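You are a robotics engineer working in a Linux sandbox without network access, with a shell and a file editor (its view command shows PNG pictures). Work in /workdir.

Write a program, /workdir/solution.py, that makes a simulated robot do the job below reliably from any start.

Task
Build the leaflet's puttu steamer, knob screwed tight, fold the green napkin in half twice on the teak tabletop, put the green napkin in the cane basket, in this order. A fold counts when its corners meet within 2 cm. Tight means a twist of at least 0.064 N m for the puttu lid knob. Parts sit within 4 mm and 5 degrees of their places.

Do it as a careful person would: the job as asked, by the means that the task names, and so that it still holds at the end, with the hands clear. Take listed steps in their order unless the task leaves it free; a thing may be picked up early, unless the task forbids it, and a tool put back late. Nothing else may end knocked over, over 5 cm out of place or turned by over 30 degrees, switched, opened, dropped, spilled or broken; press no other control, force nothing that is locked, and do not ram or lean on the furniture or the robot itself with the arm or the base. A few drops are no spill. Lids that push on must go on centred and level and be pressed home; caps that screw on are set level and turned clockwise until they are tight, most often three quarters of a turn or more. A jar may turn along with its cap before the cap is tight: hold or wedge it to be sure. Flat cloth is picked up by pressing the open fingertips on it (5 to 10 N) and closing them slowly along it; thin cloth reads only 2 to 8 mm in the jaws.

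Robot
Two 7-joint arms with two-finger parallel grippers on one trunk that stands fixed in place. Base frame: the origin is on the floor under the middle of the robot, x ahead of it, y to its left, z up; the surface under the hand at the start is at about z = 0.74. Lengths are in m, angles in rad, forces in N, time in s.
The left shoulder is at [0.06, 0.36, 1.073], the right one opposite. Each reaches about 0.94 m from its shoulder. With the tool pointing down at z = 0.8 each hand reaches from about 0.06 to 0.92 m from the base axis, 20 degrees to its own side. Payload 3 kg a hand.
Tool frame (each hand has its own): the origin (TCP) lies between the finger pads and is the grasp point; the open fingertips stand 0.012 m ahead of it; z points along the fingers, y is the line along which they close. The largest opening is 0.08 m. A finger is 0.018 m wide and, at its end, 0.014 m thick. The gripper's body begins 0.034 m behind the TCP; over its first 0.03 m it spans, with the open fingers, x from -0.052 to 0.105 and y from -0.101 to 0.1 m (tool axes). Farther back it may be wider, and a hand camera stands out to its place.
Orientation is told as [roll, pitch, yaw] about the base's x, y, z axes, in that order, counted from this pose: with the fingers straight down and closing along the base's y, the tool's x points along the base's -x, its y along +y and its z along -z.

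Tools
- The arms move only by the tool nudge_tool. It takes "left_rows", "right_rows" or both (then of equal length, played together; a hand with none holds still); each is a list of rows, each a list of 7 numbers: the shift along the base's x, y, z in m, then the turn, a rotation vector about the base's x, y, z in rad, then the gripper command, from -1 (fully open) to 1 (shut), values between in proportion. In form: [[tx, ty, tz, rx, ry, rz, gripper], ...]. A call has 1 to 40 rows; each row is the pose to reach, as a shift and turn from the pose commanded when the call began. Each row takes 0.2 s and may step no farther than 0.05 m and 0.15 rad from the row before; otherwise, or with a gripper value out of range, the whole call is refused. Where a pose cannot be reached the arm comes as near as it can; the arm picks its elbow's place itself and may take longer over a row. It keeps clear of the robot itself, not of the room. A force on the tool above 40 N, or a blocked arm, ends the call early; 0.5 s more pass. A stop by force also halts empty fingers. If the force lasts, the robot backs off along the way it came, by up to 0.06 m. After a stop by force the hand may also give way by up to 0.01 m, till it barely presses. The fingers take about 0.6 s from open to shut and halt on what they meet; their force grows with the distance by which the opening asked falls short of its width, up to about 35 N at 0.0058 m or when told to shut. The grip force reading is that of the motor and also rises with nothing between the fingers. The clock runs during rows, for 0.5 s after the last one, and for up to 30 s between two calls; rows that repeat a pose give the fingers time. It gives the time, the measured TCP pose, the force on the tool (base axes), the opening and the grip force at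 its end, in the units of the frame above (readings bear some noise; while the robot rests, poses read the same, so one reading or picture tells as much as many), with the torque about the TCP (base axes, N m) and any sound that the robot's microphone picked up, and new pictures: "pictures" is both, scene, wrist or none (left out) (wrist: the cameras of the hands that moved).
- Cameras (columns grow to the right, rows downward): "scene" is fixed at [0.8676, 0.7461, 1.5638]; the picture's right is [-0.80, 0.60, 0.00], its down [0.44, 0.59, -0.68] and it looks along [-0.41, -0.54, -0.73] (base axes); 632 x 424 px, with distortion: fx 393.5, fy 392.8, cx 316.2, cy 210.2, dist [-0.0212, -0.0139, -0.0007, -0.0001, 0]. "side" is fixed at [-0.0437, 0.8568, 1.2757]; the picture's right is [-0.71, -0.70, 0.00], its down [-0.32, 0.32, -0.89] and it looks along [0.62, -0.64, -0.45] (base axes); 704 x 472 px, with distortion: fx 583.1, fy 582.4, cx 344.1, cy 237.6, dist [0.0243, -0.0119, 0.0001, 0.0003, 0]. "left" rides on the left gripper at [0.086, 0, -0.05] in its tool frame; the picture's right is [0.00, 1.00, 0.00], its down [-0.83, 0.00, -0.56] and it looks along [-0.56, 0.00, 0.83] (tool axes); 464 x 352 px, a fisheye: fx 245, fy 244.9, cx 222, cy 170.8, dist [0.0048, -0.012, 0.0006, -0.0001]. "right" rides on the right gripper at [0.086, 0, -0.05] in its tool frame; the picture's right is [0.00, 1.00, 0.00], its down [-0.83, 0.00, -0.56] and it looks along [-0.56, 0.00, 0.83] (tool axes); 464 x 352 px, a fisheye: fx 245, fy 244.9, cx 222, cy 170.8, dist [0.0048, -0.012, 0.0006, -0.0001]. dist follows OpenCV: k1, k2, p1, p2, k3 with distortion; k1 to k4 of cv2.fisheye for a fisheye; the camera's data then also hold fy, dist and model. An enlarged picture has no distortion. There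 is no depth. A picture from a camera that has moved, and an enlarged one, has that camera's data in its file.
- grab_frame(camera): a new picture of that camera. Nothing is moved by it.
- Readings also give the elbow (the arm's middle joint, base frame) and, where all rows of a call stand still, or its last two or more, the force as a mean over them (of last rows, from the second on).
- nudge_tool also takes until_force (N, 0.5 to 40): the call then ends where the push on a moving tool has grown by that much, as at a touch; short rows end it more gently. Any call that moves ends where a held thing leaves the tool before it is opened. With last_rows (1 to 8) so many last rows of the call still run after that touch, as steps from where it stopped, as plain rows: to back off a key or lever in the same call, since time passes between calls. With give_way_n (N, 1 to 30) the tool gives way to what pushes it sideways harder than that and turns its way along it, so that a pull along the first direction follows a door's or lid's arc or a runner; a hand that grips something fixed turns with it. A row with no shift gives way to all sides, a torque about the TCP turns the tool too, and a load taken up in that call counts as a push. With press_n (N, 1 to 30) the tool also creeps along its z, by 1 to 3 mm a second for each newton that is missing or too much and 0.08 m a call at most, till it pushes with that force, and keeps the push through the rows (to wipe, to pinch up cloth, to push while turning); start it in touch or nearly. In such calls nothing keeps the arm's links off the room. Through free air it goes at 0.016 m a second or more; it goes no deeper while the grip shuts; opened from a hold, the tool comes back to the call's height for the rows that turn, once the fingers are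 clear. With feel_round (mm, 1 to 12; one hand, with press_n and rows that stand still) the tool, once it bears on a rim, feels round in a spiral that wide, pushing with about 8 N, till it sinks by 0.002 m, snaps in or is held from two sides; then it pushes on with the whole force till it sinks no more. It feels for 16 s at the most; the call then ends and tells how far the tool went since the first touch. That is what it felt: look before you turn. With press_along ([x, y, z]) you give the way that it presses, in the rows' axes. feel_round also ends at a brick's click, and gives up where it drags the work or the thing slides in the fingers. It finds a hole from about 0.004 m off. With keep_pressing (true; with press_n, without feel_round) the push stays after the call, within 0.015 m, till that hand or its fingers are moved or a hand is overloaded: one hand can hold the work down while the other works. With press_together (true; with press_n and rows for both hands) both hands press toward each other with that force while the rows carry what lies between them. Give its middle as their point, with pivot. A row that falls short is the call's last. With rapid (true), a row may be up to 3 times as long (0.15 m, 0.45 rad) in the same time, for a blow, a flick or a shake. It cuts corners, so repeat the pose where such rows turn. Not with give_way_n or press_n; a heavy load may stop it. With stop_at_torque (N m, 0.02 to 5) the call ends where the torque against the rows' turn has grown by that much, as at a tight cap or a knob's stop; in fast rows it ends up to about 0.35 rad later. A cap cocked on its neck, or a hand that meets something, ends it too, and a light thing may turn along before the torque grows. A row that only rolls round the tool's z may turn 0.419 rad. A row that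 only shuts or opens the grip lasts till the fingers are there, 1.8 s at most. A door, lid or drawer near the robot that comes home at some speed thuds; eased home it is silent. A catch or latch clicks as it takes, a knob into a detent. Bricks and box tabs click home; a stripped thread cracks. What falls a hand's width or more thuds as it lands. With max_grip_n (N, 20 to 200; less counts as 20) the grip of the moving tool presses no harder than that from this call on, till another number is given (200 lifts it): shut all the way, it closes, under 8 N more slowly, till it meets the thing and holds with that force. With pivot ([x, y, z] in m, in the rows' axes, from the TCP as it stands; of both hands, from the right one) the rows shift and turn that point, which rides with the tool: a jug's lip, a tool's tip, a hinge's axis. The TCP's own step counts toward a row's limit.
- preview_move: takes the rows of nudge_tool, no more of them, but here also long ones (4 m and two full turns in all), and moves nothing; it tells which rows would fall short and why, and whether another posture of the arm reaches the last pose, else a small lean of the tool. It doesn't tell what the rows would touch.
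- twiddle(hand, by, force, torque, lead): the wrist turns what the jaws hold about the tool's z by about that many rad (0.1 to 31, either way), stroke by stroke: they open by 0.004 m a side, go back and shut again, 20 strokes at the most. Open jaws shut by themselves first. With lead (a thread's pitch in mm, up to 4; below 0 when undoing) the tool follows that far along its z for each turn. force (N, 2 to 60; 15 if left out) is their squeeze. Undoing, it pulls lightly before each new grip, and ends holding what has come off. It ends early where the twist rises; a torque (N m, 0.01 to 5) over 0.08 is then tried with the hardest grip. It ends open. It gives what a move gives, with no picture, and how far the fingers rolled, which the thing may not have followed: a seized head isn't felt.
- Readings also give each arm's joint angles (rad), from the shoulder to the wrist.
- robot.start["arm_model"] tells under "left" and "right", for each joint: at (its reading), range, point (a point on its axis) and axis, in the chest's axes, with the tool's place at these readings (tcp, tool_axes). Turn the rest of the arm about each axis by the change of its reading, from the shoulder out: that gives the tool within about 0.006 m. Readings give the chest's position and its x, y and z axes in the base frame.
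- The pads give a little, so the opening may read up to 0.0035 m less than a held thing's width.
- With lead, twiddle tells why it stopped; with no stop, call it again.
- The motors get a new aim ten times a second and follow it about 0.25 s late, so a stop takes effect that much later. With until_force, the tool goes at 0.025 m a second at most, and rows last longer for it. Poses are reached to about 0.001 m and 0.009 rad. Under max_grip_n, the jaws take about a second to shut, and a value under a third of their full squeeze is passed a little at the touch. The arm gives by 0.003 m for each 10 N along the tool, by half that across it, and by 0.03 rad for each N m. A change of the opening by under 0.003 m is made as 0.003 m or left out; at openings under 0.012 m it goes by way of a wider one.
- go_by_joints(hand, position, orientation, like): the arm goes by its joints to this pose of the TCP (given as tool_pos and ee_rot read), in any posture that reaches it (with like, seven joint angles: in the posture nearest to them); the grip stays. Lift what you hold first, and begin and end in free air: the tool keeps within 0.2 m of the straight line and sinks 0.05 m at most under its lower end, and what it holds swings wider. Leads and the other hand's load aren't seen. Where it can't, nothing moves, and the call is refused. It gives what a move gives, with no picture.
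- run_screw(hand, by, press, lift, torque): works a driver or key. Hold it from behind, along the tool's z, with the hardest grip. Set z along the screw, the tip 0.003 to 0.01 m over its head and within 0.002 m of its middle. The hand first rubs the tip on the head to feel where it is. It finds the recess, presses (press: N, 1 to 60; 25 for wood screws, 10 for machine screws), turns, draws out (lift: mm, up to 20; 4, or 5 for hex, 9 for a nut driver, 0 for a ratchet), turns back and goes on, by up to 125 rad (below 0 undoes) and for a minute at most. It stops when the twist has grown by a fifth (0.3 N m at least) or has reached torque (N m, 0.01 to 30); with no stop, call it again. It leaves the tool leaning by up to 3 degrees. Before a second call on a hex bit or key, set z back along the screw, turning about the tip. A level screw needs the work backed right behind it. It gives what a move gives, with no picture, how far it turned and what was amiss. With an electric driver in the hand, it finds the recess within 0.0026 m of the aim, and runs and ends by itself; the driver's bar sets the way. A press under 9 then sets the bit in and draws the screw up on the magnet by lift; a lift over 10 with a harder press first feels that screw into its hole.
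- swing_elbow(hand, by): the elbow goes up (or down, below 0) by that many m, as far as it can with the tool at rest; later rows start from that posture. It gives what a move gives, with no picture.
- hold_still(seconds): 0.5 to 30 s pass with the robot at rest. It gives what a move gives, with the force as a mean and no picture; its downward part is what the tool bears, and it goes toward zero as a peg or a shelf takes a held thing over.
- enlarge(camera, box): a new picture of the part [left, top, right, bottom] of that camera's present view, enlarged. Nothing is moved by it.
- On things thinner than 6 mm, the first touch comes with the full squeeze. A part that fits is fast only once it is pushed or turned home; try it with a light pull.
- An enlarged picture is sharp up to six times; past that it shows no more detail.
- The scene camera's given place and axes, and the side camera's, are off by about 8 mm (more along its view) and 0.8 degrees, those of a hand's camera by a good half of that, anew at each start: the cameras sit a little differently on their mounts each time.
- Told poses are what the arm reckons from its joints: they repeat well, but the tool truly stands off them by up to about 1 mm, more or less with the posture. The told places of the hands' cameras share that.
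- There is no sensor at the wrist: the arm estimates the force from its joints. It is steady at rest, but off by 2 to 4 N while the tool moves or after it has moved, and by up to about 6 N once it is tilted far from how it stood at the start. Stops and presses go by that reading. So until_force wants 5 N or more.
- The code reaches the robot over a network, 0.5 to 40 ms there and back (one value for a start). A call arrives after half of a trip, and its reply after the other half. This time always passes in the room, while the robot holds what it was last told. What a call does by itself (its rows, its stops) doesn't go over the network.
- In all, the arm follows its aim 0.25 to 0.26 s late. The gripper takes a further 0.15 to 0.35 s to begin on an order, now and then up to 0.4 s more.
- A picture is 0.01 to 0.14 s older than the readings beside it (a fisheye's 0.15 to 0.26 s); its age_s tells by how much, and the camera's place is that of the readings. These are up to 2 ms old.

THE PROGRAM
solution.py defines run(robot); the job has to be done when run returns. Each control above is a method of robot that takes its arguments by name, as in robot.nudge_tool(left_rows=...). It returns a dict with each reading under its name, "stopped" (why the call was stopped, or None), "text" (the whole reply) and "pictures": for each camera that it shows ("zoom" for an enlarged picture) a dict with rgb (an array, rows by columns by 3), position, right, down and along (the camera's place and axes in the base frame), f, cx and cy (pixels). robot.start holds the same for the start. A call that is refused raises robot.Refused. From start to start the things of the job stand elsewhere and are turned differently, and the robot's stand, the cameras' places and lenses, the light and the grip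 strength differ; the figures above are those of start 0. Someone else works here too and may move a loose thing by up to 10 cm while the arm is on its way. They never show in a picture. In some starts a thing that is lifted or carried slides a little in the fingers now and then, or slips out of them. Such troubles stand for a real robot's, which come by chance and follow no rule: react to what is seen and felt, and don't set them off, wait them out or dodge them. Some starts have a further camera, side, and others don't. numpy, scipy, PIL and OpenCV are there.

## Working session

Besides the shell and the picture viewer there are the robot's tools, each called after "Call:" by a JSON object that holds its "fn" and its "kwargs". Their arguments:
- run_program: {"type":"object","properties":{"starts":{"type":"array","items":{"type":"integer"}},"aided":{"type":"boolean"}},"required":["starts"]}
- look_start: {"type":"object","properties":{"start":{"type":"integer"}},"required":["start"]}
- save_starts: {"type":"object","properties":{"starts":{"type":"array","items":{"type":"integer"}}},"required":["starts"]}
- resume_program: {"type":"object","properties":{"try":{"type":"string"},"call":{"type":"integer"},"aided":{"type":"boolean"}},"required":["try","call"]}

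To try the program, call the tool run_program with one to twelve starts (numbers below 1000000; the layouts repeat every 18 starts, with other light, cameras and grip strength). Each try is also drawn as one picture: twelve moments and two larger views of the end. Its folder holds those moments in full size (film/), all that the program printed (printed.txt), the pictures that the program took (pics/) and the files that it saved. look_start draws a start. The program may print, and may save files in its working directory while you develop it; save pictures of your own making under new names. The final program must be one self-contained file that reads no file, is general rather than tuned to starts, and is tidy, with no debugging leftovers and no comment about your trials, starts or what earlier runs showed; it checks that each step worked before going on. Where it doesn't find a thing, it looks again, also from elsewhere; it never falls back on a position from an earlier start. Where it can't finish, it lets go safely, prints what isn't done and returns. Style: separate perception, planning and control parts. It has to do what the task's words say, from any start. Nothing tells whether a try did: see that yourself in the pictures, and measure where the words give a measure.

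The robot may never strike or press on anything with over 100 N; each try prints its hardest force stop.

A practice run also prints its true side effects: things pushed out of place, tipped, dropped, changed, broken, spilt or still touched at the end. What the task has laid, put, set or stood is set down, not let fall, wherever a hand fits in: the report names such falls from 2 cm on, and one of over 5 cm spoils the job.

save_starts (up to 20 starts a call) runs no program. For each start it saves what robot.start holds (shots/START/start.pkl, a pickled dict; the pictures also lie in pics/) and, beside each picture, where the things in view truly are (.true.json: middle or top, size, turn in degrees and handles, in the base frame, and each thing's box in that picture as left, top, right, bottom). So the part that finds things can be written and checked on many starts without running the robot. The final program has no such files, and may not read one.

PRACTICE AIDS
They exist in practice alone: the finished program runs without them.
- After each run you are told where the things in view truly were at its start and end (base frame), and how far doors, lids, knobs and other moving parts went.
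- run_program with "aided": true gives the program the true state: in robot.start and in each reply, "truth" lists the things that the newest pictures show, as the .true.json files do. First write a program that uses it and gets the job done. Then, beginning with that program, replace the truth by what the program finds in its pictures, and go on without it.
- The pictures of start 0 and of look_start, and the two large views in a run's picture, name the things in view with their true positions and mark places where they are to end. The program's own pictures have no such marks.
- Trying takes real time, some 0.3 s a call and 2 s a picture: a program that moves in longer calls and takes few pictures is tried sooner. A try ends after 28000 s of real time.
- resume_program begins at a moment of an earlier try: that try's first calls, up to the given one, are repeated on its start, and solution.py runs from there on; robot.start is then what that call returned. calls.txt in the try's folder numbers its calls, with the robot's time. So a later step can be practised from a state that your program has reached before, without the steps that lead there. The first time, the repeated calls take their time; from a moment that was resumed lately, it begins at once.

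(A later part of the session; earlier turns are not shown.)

```bash
cd /workdir && cat src/30_napkin.py src/46_lays.py
```

```text
# ---------------------------------------------------------------------------
# Perception: the napkin
# ---------------------------------------------------------------------------

NAPKIN_SIDE = 0.36
HALF = NAPKIN_SIDE / 2
PLAID_STRIPE, PLAID_PERIOD = 0.011, 0.05
OUTLINE_STEP = 0.002
CORNER_TOLERANCE = 0.017
SQUARE = np.array([(1, -1), (1, 1), (-1, 1), (-1, -1)])


@dataclass(frozen=True, eq=False)
class Tip:
    """A point of the outline that sticks out, the two edges that leave it, and how much it looks like a corner."""
    index: int
    p: np.ndarray
    edges: np.ndarray
    likeness: float

    @property
    def may_be_corner(self):
        return self.likeness > 0.5 or self.edges[0] @ self.edges[1] > 0

    @property
    def inward(self):
        return unit(self.edges.sum(axis=0))


def is_green(plan):
    return plan.morph(plan.seen & (plan.yellowness > 0.35) & (plan.warmth < 0.3), cv2.MORPH_OPEN, 0.003)


def napkin_patch(plan):
    body = largest_patch(plan.morph(is_green(plan), cv2.MORPH_CLOSE, 0.021))
    if body.sum() * plan.step ** 2 < 0.004:
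        raise StepFailed("the napkin is not in sight")
    return body


def rough_napkin(view):
    """Points round the napkin, wherever on the table the view shows it; none where it does not."""
    plan = whole_table(view)
    try:
        return plan.outline(napkin_patch(plan))[::10]
    except StepFailed:
        return np.empty((0, 3))


def cloth_share(view, points):
    """The share of these points of the teak that the view shows to be covered."""
    return np.mean(sample(view.colours[..., WARMTH], view.project(points)) < LEAST_WARMTH)


def evenly_spaced(loop, spacing):
    loop = ndimage.gaussian_filter1d(loop, 1.0, axis=0, mode="wrap")
    loop = np.r_[loop, loop[:1]]
    along = np.r_[0, np.cumsum(norm(np.diff(loop, axis=0)))]
    return np.stack([np.interp(np.arange(0, along[-1], spacing), along, values) for values in loop.T], axis=1)


class Napkin:
    """The napkin as it lies; its outline runs anticlockwise."""

    def __init__(self, plan, front):
        self.plan = plan
        body = napkin_patch(plan)
        cloth = plan.seen & (plan.warmth < LEAST_WARMTH) & plan.morph(body, cv2.MORPH_DILATE, 0.025) & (body | (plan.grid[..., 0] > front + 0.004))
        self.mask = largest_patch(plan.morph(cloth, cv2.MORPH_OPEN, 0.003) | body)
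        self.share = self.mask.sum() * plan.step ** 2 / NAPKIN_SIDE ** 2
        self.whole = not (plan.morph(self.mask, cv2.MORPH_DILATE, 0.007) & ~np.pad(plan.seen[1:-1, 1:-1], 1)).any()
        self.stripes = np.clip(1.25 - 1.5 * plan.yellowness / np.percentile(plan.yellowness[body], 65), 0, 1) * self.mask
        self.outline = evenly_spaced(plan.outline(self.mask), OUTLINE_STEP)
        self.middle = plan.grid[self.mask].mean(axis=0)
        self.tangents = unit(np.roll(self.outline, -6, axis=0) - np.roll(self.outline, 6, axis=0))

    def run(self, index, steps):
        return np.take(self.outline, index + np.asarray(steps), axis=0, mode="wrap")

    def tips(self):
        ahead, behind = np.roll(self.outline, -12, axis=0) - self.outline, np.roll(self.outline, 12, axis=0) - self.outline
        sharpness = np.where(np.cross(ahead, behind)[:, 2] > 0, (unit(ahead) * unit(behind)).sum(axis=1), -1)
        peaks = (sharpness > -0.85) & (sharpness == ndimage.maximum_filter1d(sharpness, 17, mode="wrap"))
        return [self.tip_at(i) for i in np.flatnonzero(peaks)]

    def tip_at(self, index):
        runs = [self.run(index, way * np.arange(3, 24)) for way in (1, -1)]
        edges = np.array([unit(run[-8:].mean(axis=0) - run[:8].mean(axis=0)) for run in runs])
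        first, second = (run.mean(axis=0) for run in runs)
        meeting = first + edges[0] * np.linalg.lstsq(edges.T, second - first, rcond=None)[0][0]
        point = meeting if norm(meeting - self.outline[index]) < 0.006 else self.outline[index]
        return Tip(index, point, edges, self.corner_likeness(point, edges))

    def corner_likeness(self, point, edges):
        """How well the plaid at a tip matches that of a corner which lies flat (1 at best)."""
        u, v = np.meshgrid(*[np.arange(0.003, 0.056, 0.002)] * 2)
        patch = point + u[..., None] * edges[0] + v[..., None] * edges[1]
        stripes, inside = self.plan.at(self.stripes, patch), self.plan.at(self.mask, patch)
        best = 0.0
        for first, second in itertools.product(np.arange(0.021, 0.039, 0.002), repeat=2):
            pattern = np.maximum(np.abs(u - first) < PLAID_STRIPE / 2, np.abs(v - second) < PLAID_STRIPE / 2)
            best = max(best, np.corrcoef(pattern.ravel(), stripes.ravel() + 1e-9 * u.ravel())[0, 1])
        return best * inside.mean() * np.clip(2 - 2 * abs(edges[0] @ edges[1]) / 0.8, 0, 1)

    def hem(self):
        """For each point of the outline, whether a stripe keeps beside it as it does along a hem."""
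        depths = np.arange(0.006, 0.056, 0.002)
        across = self.plan.at(self.stripes, self.outline[:, None] + depths[:, None] * np.cross(UP, self.tangents)[:, None])
        across = ndimage.median_filter(across, size=(17, 1), mode="wrap")
        likeness = np.array([across[:, np.abs(depths - margin) < 0.0035].mean(axis=1) - 2 * across[:, np.abs(depths - margin) > 0.009].mean(axis=1)
                             for margin in (0.022, 0.025, 0.032, 0.035)])
        steady = ndimage.grey_opening(likeness, size=(1, 23), mode="wrap").max(axis=0) > 0.3
        return ndimage.grey_closing(steady, size=13, mode="wrap")

    def is_folded(self, times):
        """Whether the outline is the rectangle that so many folds leave."""
        sides = bounding_rectangle(self.outline)[1]
        expected = vec(NAPKIN_SIDE if times < 2 else HALF, NAPKIN_SIDE if times < 1 else HALF)
        return bool(self.share * NAPKIN_SIDE ** 2 > 0.88 * sides.prod() and (sides > 0.87 * expected).all() and (sides < expected + 0.02).all())

    def corners_round(self, facing):
        """The corners of a folded napkin, anticlockwise; the first two end the side that faces the x of that frame."""
        middle = bounding_rectangle(self.outline)[0]
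        middle = frame(middle.p, heading(facing.R[:, 0]) + wrap(4 * (heading(middle.R[:, 0]) - heading(facing.R[:, 0]))) / 4)
        corners = []
        for signs in SQUARE:
            local = (middle.inverse() @ self.outline)[:, :2] * signs
            depths = local.max(axis=0) - local
            beside = [(depths[:, 1 - axis] > 0.008) & (depths[:, 1 - axis] < 0.045) & (depths[:, axis] < 0.06) for axis in (0, 1)]
            corners.append([*(signs * [np.percentile(local[near, axis], 75) if near.any() else local[:, axis].max() for axis, near in enumerate(beside)]), 0])
        return middle @ np.array(corners)


class Sheet:
    """A napkin that lies about flat, measured by its plaid.

    Cloth coordinates run along the stripes from their middle crossing. `shortfall` tells, for points all round
    the hem, how much cloth is missing there because it is turned over or under.
    """

    def __init__(self, napkin):
        plan, wave = napkin.plan, 2 * np.pi / PLAID_PERIOD
        points, weights = plan.grid[napkin.mask][::11], napkin.stripes[napkin.mask][::11]
        angles = np.radians(np.arange(180))
        strength = np.abs((weights - weights.mean()) @ np.exp(1j * wave * points[:, :2] @ [np.cos(angles), np.sin(angles)]))
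        self.frame = frame(napkin.middle, angles[np.argmax(strength[:90] + strength[90:])])
        self.steps = np.arange(-0.23, 0.23, 0.002)
        local = np.dstack([*np.meshgrid(self.steps, self.steps, indexing="ij"), np.zeros((len(self.steps),) * 2)])
        stripes = plan.at((napkin.stripes - 0.3).clip(0) * plan.morph(napkin.mask, cv2.MORPH_ERODE, 0.013), self.frame @ local)
        self.warp = np.zeros_like(local)
        for axis, along in enumerate(((1, 9), (9, 1))):
            phases = ndimage.gaussian_filter(ndimage.grey_opening(stripes, along) * np.exp(-1j * wave * local[..., axis]), 8, truncate=8)
            self.warp[..., axis] = (np.angle(phases.sum()) + np.angle(phases / phases.sum())) / wave
        outline = self.frame.inverse() @ napkin.outline
        outline = (outline + self.warp_at(outline))[:, :2]
        middles = []
        for axis in (0, 1):
            reaches = vec(*(np.percentile(way * outline[way * outline[:, axis] > np.abs(outline[:, 1 - axis]), axis], 80) for way in (1, -1)))
            middles.append(min((-0.005, 0.005), key=lambda shift: np.sqrt(np.abs(reaches - (HALF + shift, HALF - shift))).sum()))
        self.centre = np.array(middles)
        self.seen = cKDTree(outline - self.centre)

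    def warp_at(self, local):
        cells = np.clip(np.round((local[..., :2] - self.steps[0]) / 0.002).astype(int), 0, len(self.steps) - 1)
        return self.warp[cells[..., 0], cells[..., 1]]

    def place(self, coordinates):
        """Where the cloth with these coordinates, counted from the napkin's middle, lies or would lie if it were flat."""
        local = np.insert(self.centre + coordinates, 2, 0.0, axis=-1)
        return self.frame @ (local - self.warp_at(local - self.warp_at(local)))

    def shortfall(self, coordinates):
        return self.seen.query(coordinates)[0]

    @property
    def faults(self):
        """For each corner, whether it is turned over or under."""
        return self.shortfall(SQUARE * HALF) > CORNER_TOLERANCE


# ---------------------------------------------------------------------------
# Planning: hanging the napkin up and laying it down
# ---------------------------------------------------------------------------

PINCH_OPENING, PARTING = 0.05, 0.024
TOUCH_HEIGHT = 0.013
NARROWEST_SPAN, WIDEST_SPAN = 0.122, 0.42


@dataclass(frozen=True, eq=False)
class Hang:
    """A way to hang the napkin from both ends of a line, or from one point where the span is 0.

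    The edge is the level pose of the line's middle, with x toward the side that is to lead when the cloth is laid.
    Length, width and offset (along y) are those of the hanging cloth, which is taut somewhere between the span and
    the span plus the slack. Pinned, the trailing finger holds the layers in place while the leading one closes.
    Hands that are near each other lean apart by the splay.
    """
    edge: Pose
    span: float
    length: float
    width: float
    slack: float = 0.0
    offset: float = 0.0
    opening: float = PINCH_OPENING
    pinned: bool = False
    splay: float = 0.2

    def reversed(self):
        """The same hang with the other face leading."""
        return replace(self, edge=self.edge @ frame(np.zeros(3), np.pi), offset=-self.offset)

    @property
    def points(self):
        return self.edge @ np.outer((0.5, -0.5), (0, self.span, 0))

    @property
    def is_hem(self):
        return self.span > 0.2 and self.slack < 0.05

    def apart(self, other):
        return min(norm(self.points - other.points[::way]).max() for way in (1, -1))

    @property
    def footprint(self):
        x, y = np.meshgrid(np.linspace(-self.length, 0.02, 9), np.linspace(-0.5, 0.5, 9))
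        return np.c_[x.ravel(), y.ravel() * self.width + self.offset, np.zeros(x.size)]


def hang_between(first, second, length, width, **details):
    """The hang whose leading side lies to the right of the way from the second point to the first."""
    edge = frame(at_height((first + second) / 2, TABLE), heading(first - second) - np.pi / 2)
    return Hang(edge, norm(level(first - second)), length, width, **details)


def fingertips(tool, opening):
    return tool @ np.array(list(itertools.product((-0.009, 0.012), (-opening / 2 - 0.016, opening / 2 + 0.016), (FINGERTIP,))))


def pinching(room, hang, side):
    """The tool pose, camera outward, at one end (side 1 or -1) of the hang's line."""
    splay = np.interp(hang.span, (0.0, NARROWEST_SPAN, 0.15, 0.21), (0.0, hang.splay, hang.splay, 0.0))
    tool = hang.edge @ Pose(vec(0, side * hang.span / 2, TOUCH_HEIGHT + 0.0075 * splay), pointing_down(-side * np.pi / 2, (0, -side * splay)))
    return tool.raised(room.floor(fingertips(tool, hang.opening)).max() - TABLE)


@dataclass(frozen=True, eq=False)
class Lay:
    """The frame where the held edge ends, and how far behind it the cloth hangs at first.

    A ploughing lay lets the lower hem hang down beyond the table's front edge and draws it over that edge,
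    which opens corners that are turned under.
    """
    end: Pose
    run: float
    merit: float = 0.0
    plough: bool = False

    def edges(self, length):
        """The frames that the held edge passes as the cloth is drawn out and down."""
        if self.plough:
            stops = [(-self.run, length + 0.04), (-self.run, length - 0.05), (0.15 - self.run, length - 0.08), (-0.13, 0.14)]
        else:
            stops = [(0.035 - self.run, length + 0.03), (0.14 - self.run, length - 0.04)]
        return [self.end @ frame(vec(x, 0, z - TOUCH_HEIGHT), 0) for x, z in [*stops, (0, 0.035), (0, TOUCH_HEIGHT + 0.004)]]


@dataclass(frozen=True, eq=False)
class Carry:
    """A hang with its hands {hand: side}, its lay, and the turn from the one to the other."""
    space: Space
    hang: Hang
    sides: dict
    lay: Lay = None
    sweep: float = 0.0

    def hands(self, edges, span):
        """The paths of the hands that hold the edge in these frames."""
        hangs = [replace(self.hang, edge=edge, span=span) for edge in edges]
        return {hand: [self.space.relaxed(hand, pinching(self.space.room, hang, side)) for hang in hangs] for hand, side in self.sides.items()}

    @property
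    def picks(self):
        return {hand: pinching(self.space.room, self.hang, side) for hand, side in self.sides.items()}

    @property
    def hoist(self):
        """The paths from the pinches to where the cloth hangs ready to be laid."""
        hang, top = self.hang, self.lay.edges(self.hang.length)[0].p
        edge = hang.edge @ frame(vec(-hang.pinned * hang.opening / 2, 0, 0), 0)
        clear = at_height(edge.p, top[2] - 0.02)
        count = int(max(abs(self.sweep) / 0.3, norm(top - clear) / 0.15)) + 1
        edges = [edge.raised(0.03), Pose((edge.p + 2 * clear) / 3, edge.R)]
        edges += [frame(clear + share * (top - clear), heading(edge.R[:, 0]) + share * self.sweep) for share in np.linspace(0, 1, count + 1)]
        return self.hands(edges, hang.span)

    def descent(self, span):
        return self.hands(self.lay.edges(self.hang.length), span)

    def widest_span(self):
        """The span up to which the hands can be parted and still lay the cloth."""
        spans = self.hang.span + self.hang.slack * np.linspace(1, 0, 5)
        return next((span for span in spans if self.space.path_ease(self.descent(span), 0.03) > 0), self.hang.span)


def widest_release(space, poses, ahead):
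    """How far the hands at these poses can open ahead, the trailing fingers staying in place, without meeting anything."""
    for opening in (0.044, 0.034):
        opened = [pose.shifted(ahead * opening / 2) for pose in poses]
< truncated lines 312-359 >
..., sides):
    """For each hang, how easily the hands {hand: side} can pinch it; the fingertips of a hand have to bear on one surface."""
    room, eases, joints = space.room, [], {}
    for hand, side in sides.items():
        picks = [pinching(room, hang, side) for hang in hangs]
        tips = np.array([fingertips(pick, hang.opening) for pick, hang in zip(picks, hangs)])
        even = (np.ptp(room.floor(tips), axis=1) == 0) & room.is_open_table(tips.mean(axis=1), 0.012)
        ease, joints[hand] = (space.ease if len(sides) == 2 else space.lone_ease)(hand, picks, hangs[0].opening)
        eases.append(np.where(even, ease, -1))
    if len(sides) == 2:
        eases += [space.mutual_ease(joints), np.array([10 * (sides["left"] * hang.edge.R[1, 1] + 0.3) for hang in hangs])]
    return np.min(eases, axis=0)


def hand_choices(hang):
    if hang.span:
        return [{"left": side, "right": -side} for side in (1, -1)]
    return [{hand: side} for hand in HANDS for side in (1, -1)]


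def best_pick_eases(space, hangs):
    return np.max([pick_eases(space, hangs, sides) for sides in hand_choices(hangs[0])], axis=0)


def plan_carry(space, hang, lays, sequel=None):
    """The best way to carry the hang to one of the lays, or None; sequel rates lays by what is to follow them."""
    choices = [(sides, ease) for sides in hand_choices(hang) if (ease := pick_eases(space, [hang], sides)[0]) > 0]
    lays = thinned(lays(), 260) if choices else []
    if not lays:
        return None
    merits = np.array([lay.merit for lay in lays]) + (sequel(lays) if sequel else 0)
    tops, ends = zip(*(lay.edges(hang.length)[::len(lay.edges(hang.length)) - 1] for lay in lays))
    laid_span, ranked = hang.span + hang.slack / 2, []
    for sides, pick_ease in choices:
        carry, eases = Carry(space, hang, sides), []
        for edges in (ends, tops):
            rated = {hand: space.ease(hand, path, 0.03) for hand, path in carry.hands(edges, laid_span).items()}
            joints = {hand: rows for hand, (_, rows) in rated.items()}
            eases += [ease for ease, _ in rated.values()] + ([space.mutual_ease(joints)] if hang.span else [])
        ease = np.min(eases, axis=0)
        hand, pick = next(iter(carry.picks.items()))
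        arm = space.arms[hand]
        rough = arm.yaw(joints[hand]) - arm.yaw(arm.solve([pick])[0])
        for i in np.flatnonzero((ease > 0) & np.isfinite(merits)):
            sweep = rough[i] + wrap(heading(ends[i].R[:, 0]) - heading(hang.edge.R[:, 0]) - rough[i])
            ranked.append((merits[i] + 0.7 * ease[i] + pick_ease - 0.1 * abs(sweep), replace(carry, lay=lays[i], sweep=sweep)))
    for _, carry in sorted(ranked, key=lambda entry: -entry[0])[:25]:
        hoist, descent = carry.hoist, carry.descent(hang.span)
        if space.path_ease({hand: hoist[hand] + descent[hand] for hand in carry.sides}, 0.0) > 0:
            return carry
    return None


def first_feasible(space, hangs, lays, sequel=None):
    for hang in hangs:
        carry = plan_carry(space, hang, functools.partial(lays, hang), sequel and functools.partial(sequel, hang))
        if carry:
            return carry
    return None


# ---------------------------------------------------------------------------
# Planning: spreading the napkin
# ---------------------------------------------------------------------------

HEM_INSET, OVERHANG = 0.013, 0.05
HEM_HANG_LENGTH = NAPKIN_SIDE - 0.025


def outline_hangs(napkin):
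    """Hangs from pairs of points near the outline, the most promising first.

    The best pair lies on one hem, far apart and clear of the corners, which keep a crease where they are pinched.
    """
    step = 8
    hem = napkin.hem
    near_hem = ndimage.uniform_filter1d(ndimage.maximum_filter1d(hem * 1.0, 11, mode="wrap"), 21, mode="wrap")[::step]
    points = (napkin.outline + HEM_INSET * np.cross(UP, napkin.tangents))[::step]
    corners = np.array([tip.p for tip in napkin.tips if tip.may_be_corner] + [UP])
    to_corner = norm(points[:, None] - corners).min(axis=1)
    worth = 0.4 * near_hem - 30 * (OVERHANG - 0.008 - to_corner).clip(0)
    cloth = napkin.plan.grid[napkin.mask][::97]
    found = []
    for i, j in itertools.permutations(range(len(points)), 2):
        span, steps = norm(points[j] - points[i]), (j - i) * step % len(hem)
        if not NARROWEST_SPAN < span < WIDEST_SPAN - 0.05:
            continue
        behind = np.mean(np.cross(points[j] - points[i], cloth - points[i])[:, 2] > 0)
        straight = steps * OUTLINE_STEP < 1.15 * span
        along_hem = straight * np.take(hem, i * step + np.arange(steps), mode="wrap").mean()
        if behind > 0.3:
            width = min(span + 0.18, NAPKIN_SIDE) if along_hem > 0.5 else NAPKIN_SIDE
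            overhangs = np.minimum(to_corner[[j, i]], 0.12)
            slack = 0.04 if along_hem > 0.5 else WIDEST_SPAN - span
            found.append((worth[i] + worth[j] + along_hem + 3 * min(span, 0.26) + 0.6 * behind,
                          hang_between(points[j], points[i], HEM_HANG_LENGTH, width, slack=slack, offset=(overhangs[0] - overhangs[1]) / 2)))
    return [hang for _, hang in sorted(found, key=lambda entry: -entry[0])]


def tip_hangs(napkin):
    """Hangs from one point that sticks out, the farthest first."""
    tips = sorted(napkin.tips, key=lambda tip: -norm(tip.p - napkin.middle))
    return [Hang(frame(at_height(tip.p + 0.03 * tip.inward, TABLE), heading(-tip.inward) + angle), 0.0, 0.42, 0.22)
            for angle in (0, np.pi / 2) for tip in tips]


def hem_hangs(sheet):
    """Hangs from the hems of a spread napkin; those come first that leave its faulty corners trailing."""
    faults = sheet.faults * 1.0
    found = []
    for k in range(4):
        outward, along = (SQUARE[k] + SQUARE[k - 1]) / 2, (SQUARE[k] - SQUARE[k - 1]) / 2
        for first, second in itertools.product(OVERHANG + vec(0, 0.02, 0.04), repeat=2):
            ends = HALF * outward + np.outer((HALF - first, second - HALF), along)
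            ends -= np.outer(HEM_INSET + sheet.shortfall(ends), outward)
            hang = hang_between(*sheet.place(ends), HEM_HANG_LENGTH, NAPKIN_SIDE, offset=(first - second) / 2)
            turning = abs(heading(hang.edge.R[:, 0]) + np.pi / 2)
            found.append((faults[k - 2] + faults[k - 3] - 0.1 * turning - 6 * (first + second), hang))
    return [hang for _, hang in sorted(found, key=lambda entry: -entry[0])]


def takeable(space, hangs, shunned, count):
    """So many of the hangs, unlike each other and the shunned ones, as the hands can pinch."""
    chosen = []
    for start in range(0, min(len(hangs), 900), 150):
        batch = hangs[start:start + 150]
        for hang, ease in zip(batch, best_pick_eases(space, batch)):
            if ease > 0.15 and all(hang.apart(known) > 0.035 for known in chosen) and all(hang.apart(known) > 0.06 for known in shunned):
                chosen.append(hang)
                if len(chosen) == count:
                    return chosen
    return chosen


def plan_relaying(space, hangs):
    """The first of the hangs that can be laid out, with its trailing hem and a midline where they can be taken next."""
    room = space.room

    def lays(hang):
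        plain = table_lays(room, hang, 0.03, False)
        return plain + ploughing(room, hang, plain, 1.0 * hang.is_hem)

    def sequel(hang, options):
        def ease(behind, angle, span):
            lines = [replace(hang, edge=lay.end @ frame(vec(-behind, hang.offset, 0), angle), span=span) for lay in options]
            return best_pick_eases(space, lines).clip(0, 0.4) / 0.4

        trailing_hem = ease(hang.length - 0.025, np.pi, 0.24)
        if not hang.is_hem:
            return 2 * trailing_hem
        return 2 * trailing_hem + 2.5 * np.maximum(*(ease(hang.length / 2, angle, NAPKIN_SIDE - 0.045) for angle in (0, np.pi / 2)))

    return first_feasible(space, hangs + [hang.reversed() for hang in hangs], lays, sequel)


def plan_spreading(space, napkin, shunned):
    return plan_relaying(space, takeable(space, outline_hangs(napkin), shunned, 8) + takeable(space, tip_hangs(napkin), shunned, 6))


def plan_smoothing(space, sheet, shunned):
    return plan_relaying(space, takeable(space, hem_hangs(sheet), shunned, 8))


# ---------------------------------------------------------------------------
# Planning: folding the napkin and stowing it
# ---------------------------------------------------------------------------

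CREASE_INSET, FOLD_DRAG = 0.018, 0.04
LOOP, LOOP_OPENING = 0.036, 0.045
SWEEP, SWEEP_OPENING = 0.04, 0.04
CORNER_INSET = [0.02]
TWO_HANDED = [True]


def along(edge, ahead, height=0.0):
    return edge @ frame(vec(ahead, 0, height), 0)


def edge_hang(edge, span, splay):
    """The hang from loops of all layers at an edge, given as a level pose with x outward."""
    return Hang(along(edge, LOOP_OPENING / 2 - LOOP), span, HALF - 0.025, HALF, opening=LOOP_OPENING, pinned=True, splay=splay)


@dataclass(frozen=True, eq=False)
class Turnover(Carry):
    """A fold made by carrying the held edge over onto the opposite one; the lay's end is where the pinches come down.

    First the napkin is drawn back by the lay's run, which brings a far edge within reach.
    """

    @property
    def start(self):
        return along(self.hang.edge, self.lay.run - self.hang.opening / 2)

    @property
    def hoist(self):
        return self.hands([along(self.start, -self.lay.run, 0.02), along(self.start, 0, 0.025), along(self.start, -0.016, 0.055)], self.hang.span)

    def descent(self, span):
        radius = norm(self.lay.end.p - self.start.p) / 2
        angles = np.linspace(0, np.pi, 11)[2:-1]
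        shares = 1 - 0.1 * np.sin(angles)
        arc = [self.start.blend(self.lay.end, (1 - share * np.cos(angle)) / 2).raised(radius * share * np.sin(angle)) for angle, share in zip(angles, shares)]
        return self.hands([*arc, along(self.lay.end, 0.003, 0.02), self.lay.end.raised(0.005)], span)

    @property
    def vacated(self):
        """For each hand, points of the table that are bare once it has lifted the edge."""
        x, y = (grid.ravel() for grid in np.meshgrid(np.linspace(0.008, 0.03, 12), np.linspace(-0.025, 0.015, 20)))
        return {hand: self.start @ np.c_[x, side * (self.hang.span / 2 + y), 0 * x] for hand, side in self.sides.items()}

    @property
    def sweep_end(self):
        """The hang of the hands once they have opened and brushed the loops out."""
        return replace(self.hang, edge=along(self.lay.end, -SWEEP - SWEEP_OPENING / 2), opening=SWEEP_OPENING)

    @property
    def fold(self):
        return self.start.blend(self.lay.end, 0.5)


def turnovers(space, taken, target, span, splay, drag):
    """The turnovers from one edge to the other, for both ways of giving out the hands; x points from the target to the edge taken."""
    hang, lay = edge_hang(taken, span, splay), Lay(along(target, LOOP + drag), drag)
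    return [Turnover(space, hang, sides, lay) for sides in hand_choices(hang)]


def turnover_eases(space, options):
    """For each turnover, all of which give out the hands alike, the ease of its pinches and of its end."""
    room, sides = space.room, options[0].sides
    ease = pick_eases(space, [option.hang for option in options], sides)
    lying = np.array([option.fold @ option.hang.footprint for option in options])
    ease[(room.on_board(lying, 0.005) | room.in_basket(lying, 0.005) | ~room.is_open_table(lying)).any(axis=1)] = -1
    open_ones = np.flatnonzero(ease > 0)
    if len(open_ones):
        ease[open_ones] = np.minimum(ease[open_ones], pick_eases(space, [options[i].sweep_end for i in open_ones], sides))
    return ease


def plan_first_fold(space, sheet):
    """The fold hung from a midline, laid on the teak where the second fold can be made."""
    def sequel(_, lays):
        best = np.full(len(lays), -np.inf)
        for way, drag in itertools.product((1, -1), (0.0, 0.07, 0.14)):
            middles = [lay.end @ frame(vec(0.02 - HALF / 2, 0, 0), way * np.pi / 2) for lay in lays]
            for options in zip(*(turnovers(space, along(middle, HALF), along(middle, -HALF), 0.14, 0.1, drag) for middle in middles)):
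                ease = turnover_eases(space, options)
                best = np.maximum(best, np.where(ease > 0, 3 * ease.clip(None, 0.6) - 5 * drag, -np.inf))
        return best

    lines = [sheet.place(np.outer((HALF, -HALF), axis) * way) for axis in np.eye(2) for way in (1, -1)]
    hangs = [hang_between(*line, HALF + FINGERTIP - PINCH_OPENING / 2, NAPKIN_SIDE) for line in lines]
    hangs = [replace(hang, span=hang.span - 2 * CREASE_INSET) for hang in hangs]
    return first_feasible(space, hangs, lambda hang: table_lays(space.room, hang, FOLD_DRAG, True), sequel)


def plan_second_fold(space, napkin, fold, shunned):
    """The turnover of a napkin whose first fold faces the x of that frame; it brings the loose corners exactly together."""
    ends = napkin.corners_round(fold)[[[3, 0], [2, 1]]]
    ranked = []
    for (taken, target), splay, drag in itertools.product((ends, ends[::-1]), (0.0, 0.1, 0.2), (0.0, 0.04, 0.08, 0.12, 0.16)):
        span = norm(taken[1] - taken[0]) - CORNER_INSET[0] - 0.012
        edges = []
        for loose, joined in (taken, target):
            across = unit(joined - loose)
            outward = np.cross(across, UP) * np.sign(np.cross(across, UP) @ (taken[0] - target[0]))
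            edges.append(frame(loose + across * (CORNER_INSET[0] + span / 2), heading(outward)))
        for option in turnovers(space, *edges, span, splay, drag):
            ease = turnover_eases(space, [option])[0]
            if ease > 0:
                tried = sum(option.hang.apart(hang) < 0.06 for hang in shunned)
                ranked.append((3 * min(ease, 0.4) - 5 * splay - 5 * drag - tried, option))
    for _, option in sorted(ranked, key=lambda entry: -entry[0]):
        hoist, descent = option.hoist, option.descent(option.hang.span)
        if space.path_ease({hand: hoist[hand] + descent[hand] for hand in HANDS}, 0.0) > 0:
            return option
    return None


def plan_stowing(space, napkin, fold):
    """The carry that takes the folded napkin by its last fold, which faces the x of that frame, into the basket."""
    first, second = napkin.corners_round(fold)[:2]
    edge = frame((first + second) / 2, heading(second - first) - np.pi / 2)
    hangs = [edge_hang(edge, max(norm(second - first) - 2 * CREASE_INSET, NARROWEST_SPAN), splay) for splay in (0.1, 0.2)][:2 * TWO_HANDED[0]]
    hangs.append(edge_hang(edge, 0.0, 0.0))
    lays = [Lay(space.room.basket @ frame(np.zeros(3), quarter * np.pi / 2 + skew) @ frame(vec(reach, side, 0), 0), HALF + 0.035,
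                -2 * abs(skew) - 10 * abs(side) + 10 * reach)
            for quarter in range(4) for skew in (-0.2, -0.1, 0, 0.1, 0.2) for side in (-0.01, 0, 0.01) for reach in (0.05, 0.058)]
    return first_feasible(space, hangs, lambda _: lays)
```

```bash
cd /workdir && cat src/60_rig.py src/66_cloth.py
```

```text
# ---------------------------------------------------------------------------
# Control: the robot's calls
# ---------------------------------------------------------------------------

ROW_TIME = 0.2
MAX_ROWS = 40
ARM_STIFFNESS, WRIST_GIVE = 6000, 0.045


class Rig:
    """The robot with its latest readings, moved by absolute poses."""

    def __init__(self, robot):
        self.robot = robot
        self.readings = dict(robot.start)
        chest = Pose(np.array(self.readings["chest position"]), np.array(self.readings["chest axes"]).T)
        self.arms = {hand: ArmModel(robot.start["arm_model"][hand], chest) for hand in HANDS}
        self.opening = {hand: FULL_OPENING if self.width(hand) > 0.02 else 0.0 for hand in HANDS}

    def call(self, control, **arguments):
        try:
            reply = getattr(self.robot, control)(**arguments)
        except self.robot.Refused as refusal:
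            raise StepFailed(f"{control} was refused: {refusal}") from refusal
        self.readings.update(reply)
        return reply

    def pose(self, hand):
        axes = Rotation.from_euler("xyz", self.readings[hand + "_ee_rot"]).as_matrix() @ FINGERS_DOWN
        return Pose(np.array(self.readings[hand + "_tool_pos"]), axes)

    def joints(self, hand):
        return np.array(self.readings[hand + "_joint angles"])

    def width(self, hand):
        return self.readings[hand + "_grip_width"]

    def force(self, hand):
        return np.array(self.readings[hand + "_wrist_force"])

    def torque(self, hand):
        return np.array(self.readings[hand + "_wrist_torque"])

    def wait(self, seconds):
        self.call("hold_still", seconds=seconds)

    def play(self, steps, go_on=False, **options):
        """Play {hand: [(pose, opening), ...]} and give the last reply; with go_on, a loss of what is held does not end it."""
        total, done = len(next(iter(steps.values()))), 0
        while True:
            rows = {}
            for hand, row_goals in steps.items():
                start = self.pose(hand)
                rows[hand] = np.array([np.r_[pose.p - start.p, turn_vector(pose.R @ start.R.T), 1 - 2 * opening / FULL_OPENING]
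                                       for pose, opening in row_goals[done:done + MAX_ROWS]])
                if done and norm(rows[hand][0, :3]) > 0.045:
                    return self.play({hand: [(self.pose(hand).blend(goals[done][0], 0.5), goals[done][1]), *goals[done:]]
                                      for hand, goals in steps.items()}, go_on, **options)
            turned = np.max([norm(r[:, 3:6]) for r in rows.values()], axis=0)
            count = int(np.argmax(turned > 2.8)) or len(turned)
            reply = self.call("nudge_tool", **{hand + "_rows": r[:count].tolist() for hand, r in rows.items()}, **options)
            lost = go_on and re.search(r"row (\d+).*left the tool", reply["stopped"] or "")
            done += int(lost[1]) if lost else count
            for hand, row_goals in steps.items():
                self.opening[hand] = row_goals[done - 1][1]
            if lost:
                reply["stopped"] = None
            if done == total or reply["stopped"] or "out of reach" in reply["text"]:
                return reply

    def follow(self, paths, speed=0.2, spin=0.6, rest=0, **options):
        """Take the hands through their waypoints {hand: [pose, ...]} together."""
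        steps = {hand: [] for hand in paths}
        legs = {hand: list(itertools.pairwise([self.pose(hand), *path])) for hand, path in paths.items()}
        for leg in zip(*legs.values()):
            seconds = max(max(norm(b.p - a.p) / speed, norm(turn_vector(b.R @ a.R.T)) / spin) for a, b in leg)
            count = max(1, int(np.ceil(seconds / ROW_TIME - 0.1)))
            for hand, (a, b) in zip(paths, leg):
                steps[hand] += [(a.blend(b, (i + 1) / count), self.opening[hand]) for i in range(count)]
        return self.play({hand: rows + rows[-1:] * rest for hand, rows in steps.items()}, **options)

    def glide(self, paths, within=0.003, **options):
        """As follow, but the hands have to arrive; a small miss is corrected."""
        for _ in range(3):
            reply = self.follow(paths, **options)
            paths = {hand: path[-1:] for hand, path in paths.items()}
            miss = max(max(norm(self.pose(hand).p - goal.p), 0.06 * norm(turn_vector(self.pose(hand).R @ goal.R.T)))
                       for hand, (goal,) in paths.items())
            if reply["stopped"] or miss < within or "out of reach" in reply["text"]:
                break
        if reply["stopped"] or miss > 0.006:
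            raise StepFailed(f"a hand did not get to its place ({reply['stopped'] or 'out of reach'})")

    def move(self, hand, *path, **options):
        return self.glide({hand: path}, **options)

    def swing(self, hand, pose):
        """Go to a pose in free air, by the joints where the arm has to change its posture."""
        joints, margin = (x[0] for x in self.arms[hand].solve([pose]))
        if margin < 0:
            raise StepFailed(f"the {hand} hand cannot reach {np.round(pose.p, 2)}")
        angles = Rotation.from_matrix(pose.R @ FINGERS_DOWN).as_euler("xyz")
        self.call("go_by_joints", hand=hand, position=pose.p.tolist(), orientation=angles.tolist(), like=joints.tolist())

    def bear_down(self, hands, force):
        """Press the fingertips, which stand just over a surface, on it step by step until both of a hand bear alike."""
        unloaded = {hand: (self.force(hand), self.torque(hand)) for hand in hands}
        for step in range(10):
            goals, settled = {}, True
            for hand, (idle_force, idle_torque) in unloaded.items():
                across = level(self.pose(hand).R[:, 0])
                missing, tipping = force - (self.force(hand) - idle_force)[2], (self.torque(hand) - idle_torque) @ across
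                depth = 0.002 if missing > force - 1.5 and step < 2 else np.clip(missing / ARM_STIFFNESS, -0.001, 0.0012)
                goals[hand] = [(self.pose(hand).nudged(np.r_[-UP * depth, across * tipping * WRIST_GIVE]), self.opening[hand])]
                settled &= abs(missing) < 0.25 * force and abs(tipping) < 0.06
            if settled:
                return
            self.play(goals, go_on=True)

    def jaws(self, hands, *openings, **options):
        """Take the fingers of the hands through the openings."""
        return self.play({hand: [(self.pose(hand), opening) for opening in openings] for hand in hands}, go_on=True, **options)


# ---------------------------------------------------------------------------
# Control: the napkin
# ---------------------------------------------------------------------------

PINCH_FORCE, STROKING_FORCE, TAUT_FORCE = 8, 4, 5
LEAST_CLOTH, MOST_CLOTH = 0.0008, 0.006
EDGE_DIP = 0.04
MOST_MOVES = 14


class Folder:
    """Spreads the napkin, folds it and puts it in the basket.

    It is spread by hanging it from pinches and laying it down again. The first fold is made by hanging it from
    the ends of a midline, the second by carrying one end over onto the other. `folds` holds a frame for each
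    fold made, whose x the fold faces.
    """

    def __init__(self, pilot):
        self.pilot, self.rig, self.room = pilot, pilot.rig, pilot.room
        self.folds, self.shunned = [], []

    def see(self, points):
        self.view = self.pilot.look(points, 0.07, (0.52, 0.46, 0.58), (1.5, 1.35, 1.2))
        napkin = Napkin(Plan(self.view, points.min(axis=0) - 0.09, points.max(axis=0) + 0.09, TABLE + 0.002), self.room.front)
        self.room.napkin = napkin.outline[::10]
        return napkin

    def look(self):
        """The napkin as it lies now, sought where it was last known to be and then over the whole table."""
        sightings = itertools.chain([self.room.napkin], map(rough_napkin, self.pilot.overviews()))
        for points in filter(len, sightings):
            with contextlib.suppress(StepFailed):
                for _ in range(2):
                    napkin = self.see(points)
                    if napkin.whole:
                        return napkin
                    points = self.room.napkin
        raise StepFailed("the napkin cannot be seen whole")

    def find_basket(self):
        room = self.room
        room.basket = find_basket(self.pilot.look(room.basket @ (BASKET.corners * (1.3, 1.3, 1)), 0.08, (0.52, 0.46, 0.58), (1.5, 1.35, 1.2, 1.05)))

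    def approach(self, picks, opening):
        """Bring the open hands just over their pinches; two hands come in from their own sides."""
        rig, space = self.rig, self.pilot.space()
        if len(picks) == 1:
            self.pilot.park(other(*picks))
        for hand, pick in picks.items():
            aside = (vec(0, 0.06 if hand == "left" else -0.06, 0) + 0.05 * level(pick.R[:, 0])) * (len(picks) - 1)
            options = [space.lifted(hand, pick.shifted(aside * share), height) for share in (1, 0.5, 0) for height in (0.9, 0.98, 0.85)]
            self.pilot.travel(hand, options[np.argmax(space.ease(hand, options, FULL_OPENING)[0].clip(None, 0.5))])
        rig.opening.update({hand: opening for hand in picks})
        rig.glide({hand: [pick.raised(0.06)] for hand, pick in picks.items()})

    def work_jaws(self, hands, openings, ahead, dip=0.0):
        """Take the fingers through the openings.

        The hands follow along ahead, so that the trailing fingers stay in place, and tip so as to dip the leading ones.
        """
        rig, steps = self.rig, {}
        for hand in hands:
            shares = (np.array(openings) - rig.opening[hand]) / (openings[-1] - rig.opening[hand])
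            change = np.r_[ahead * (openings[-1] - rig.opening[hand]) / 2, dip * np.cross(UP, ahead)]
            steps[hand] = [(rig.pose(hand).nudged(share * change), opening) for share, opening in zip(shares, openings)]
        rig.play(steps, go_on=True)

    def pinch(self, carry):
        """Press the fingertips on the cloth and close them."""
        rig, hang, picks = self.rig, carry.hang, carry.picks
        rig.glide({hand: [pick.raised(0.003)] for hand, pick in picks.items()}, speed=0.12)
        rig.bear_down(picks, PINCH_FORCE)
        openings = np.linspace(hang.opening, 0.014, int(hang.opening / 0.009) + 3 * hang.pinned)[1:]
        self.work_jaws(picks, [*openings, 0.0, 0.0], hang.edge.R[:, 0] * hang.pinned, EDGE_DIP)
        for _ in range(3):
            if max(map(rig.width, picks)) > MOST_CLOTH:
                rig.jaws(picks, 0.0, 0.0)
        if not self.holding(picks):
            raise StepFailed("a pinch came up empty")

    def holding(self, hands):
        return all(self.rig.width(hand) > LEAST_CLOTH for hand in hands)

    def draw_taut(self, carry):
        """Part the hands till the held edge pulls; gives the span at which it is straight but not strained."""
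        rig = self.rig
        tops = {hand: path[:1] for hand, path in carry.descent(carry.widest_span()).items()}
        pulled = rig.follow(tops, speed=0.02, until_force=TAUT_FORCE)["stopped"]
        return max(carry.hang.span, norm(rig.pose("left").p - rig.pose("right").p) - 0.015 * bool(pulled))

    def smooth_out(self, hands, ahead):
        """Open the fingers on the cloth: the trailing ones hold it down while the leading ones stroke it out ahead."""
        widest = widest_release(self.pilot.space(), [self.rig.pose(hand) for hand in hands], ahead)
        self.rig.bear_down(hands, STROKING_FORCE)
        self.work_jaws(hands, [*np.arange(0.012, widest - 0.003, 0.008), widest, widest], ahead)

    def lift_off(self, hands):
        """Part the fingers, if they are still shut, and take them away."""
        rig = self.rig
        if min(rig.opening[hand] for hand in hands) < PARTING:
            rig.jaws(hands, 0.014, PARTING, PARTING)
        rig.follow({hand: [rig.pose(hand).raised(0.05)] for hand in hands}, speed=0.1)
        rig.opening.update({hand: FULL_OPENING for hand in hands})
        rig.follow({hand: [rig.pose(hand).shifted(0.04 * level(rig.pose(hand).R[:, 0]) + UP * 0.08)] for hand in hands})

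    def miss(self, paths, stop):
        return max(norm(path[stop].p - self.rig.pose(hand).p) for hand, path in paths.items())

    def lower(self, carry, descent):
        """Follow the descent; where the hands cannot, they go back down the way that they came."""
        self.rig.follow(descent, speed=0.12, rest=1, go_on=True)
        if self.miss(descent, -1) > 0.02:
            trail = {hand: [carry.picks[hand].raised(0.015), *hoist, *descent[hand]] for hand, hoist in carry.hoist.items()}
            nearest = min(range(len(next(iter(trail.values())))), key=lambda stop: self.miss(trail, stop))
            self.rig.follow({hand: path[max(0, nearest - 1)::-1] for hand, path in trail.items()}, speed=0.12, go_on=True)
            raise StepFailed("the hands could not follow their way")
        if not self.holding(descent):
            raise StepFailed("the napkin slipped out of the fingers")

    def carry_out(self, carry):
        """Take the napkin up and lay it down as planned; if that fails, it is set down and let go."""
        hang, hands, hoist = carry.hang, list(carry.sides), carry.hoist
        self.approach(carry.picks, hang.opening)
        try:
            self.pinch(carry)
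            self.rig.follow(hoist, speed=0.16, rest=4, go_on=True)
            self.room.napkin = carry.lay.end @ hang.footprint
            is_up = self.holding(hands) and self.miss(hoist, -1) < 0.01
            self.lower(carry, carry.descent(self.draw_taut(carry) if hang.slack and is_up else hang.span))
            self.smooth_out(hands, carry.lay.end.R[:, 0])
        finally:
            self.lift_off(hands)

    def lifts_all_layers(self, turnover):
        """Whether the table is bare where the raised edge lay."""
        spots = turnover.vacated
        return self.holding(HANDS) and all(cloth_share(self.pilot.glance(hand), spots[hand]) < 0.2 for hand in HANDS)

    def brush_out(self, turnover):
        """Let go of the edge that was carried over, and brush its loops out flat."""
        rig, onward = self.rig, -turnover.lay.end.R[:, 0]
        self.work_jaws(HANDS, (0.014, 0.022, 0.031, SWEEP_OPENING, SWEEP_OPENING), onward)
        rig.follow({hand: [rig.pose(hand).shifted(onward * SWEEP)] for hand in HANDS}, speed=0.04)

    def turn_over(self, turnover):
        """Carry one edge over onto the opposite one; it is put down again if one of its layers does not come along."""
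        rig, span = self.rig, turnover.hang.span
        self.approach(turnover.picks, turnover.hang.opening)
        try:
            self.pinch(turnover)
            rig.follow(turnover.hoist, speed=0.08, rest=1, go_on=True)
            if not self.lifts_all_layers(turnover):
                rig.follow(turnover.hands([turnover.start.raised(0.02), turnover.start.raised(0.004)], span), speed=0.08, go_on=True)
                self.smooth_out(HANDS, turnover.start.R[:, 0])
                raise StepFailed("a layer stayed on the table")
            self.lower(turnover, turnover.descent(span))
            self.brush_out(turnover)
        finally:
            self.lift_off(HANDS)

    def relay(self, carry):
        """Lay the napkin out anew; the next hang has to be another one than this."""
        if carry is None:
            self.shunned = []
            raise StepFailed("the hands have no room to take the napkin")
        self.shunned.append(carry.hang)
        self.carry_out(carry)
        self.shunned = [replace(carry.hang, edge=carry.lay.end)]

    def improve(self, napkin):
        """One move on a napkin that is not folded: spread it, open its corners or, once it is flat, fold it."""
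        space, carry = self.pilot.space(), None
        if napkin.is_folded(0):
            sheet = Sheet(napkin)
            carry = None if sheet.faults.any() else plan_first_fold(space, sheet)
            if carry:
                self.carry_out(carry)
                self.folds, self.shunned = [carry.lay.end], []
                return
            carry = plan_smoothing(space, sheet, self.shunned)
        self.relay(carry or plan_spreading(space, napkin, self.shunned))

    def fold_again(self, napkin):
        turnover = plan_second_fold(self.pilot.space(), napkin, self.folds[0], self.shunned)
        if turnover is None:
            self.folds = []
            raise StepFailed("the hands have no room for the second fold")
        self.shunned.append(turnover.hang)
        self.turn_over(turnover)
        self.folds.append(turnover.fold)

    def stow(self, napkin):
        carry = plan_stowing(self.pilot.space(), napkin, self.folds[-1])
        if carry is None:
            self.folds = []
            raise StepFailed("the hands have no room to put the napkin in the basket")
        self.carry_out(carry)
        self.folds[-1] = carry.lay.end

    def advance(self):
        """Look at the napkin and make the next move; tells whether it lies folded in the basket."""
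        napkin = self.look()
        while self.folds and not napkin.is_folded(len(self.folds)):
            print(f"Fold {len(self.folds)} is not neat and has to be made again.")
            self.folds.pop()
        if len(self.folds) == 2:
            self.find_basket()
            if self.room.in_basket(napkin.outline).all():
                return True
        (self.improve, self.fold_again, self.stow)[len(self.folds)](napkin)
        return False

    def fold_and_stow(self):
        for _ in range(MOST_MOVES):
            try:
                if self.advance():
                    return
            except StepFailed as trouble:
                print(f"Handling the napkin: {trouble}.")
        raise StepFailed("the napkin did not come to lie folded in the basket")
```

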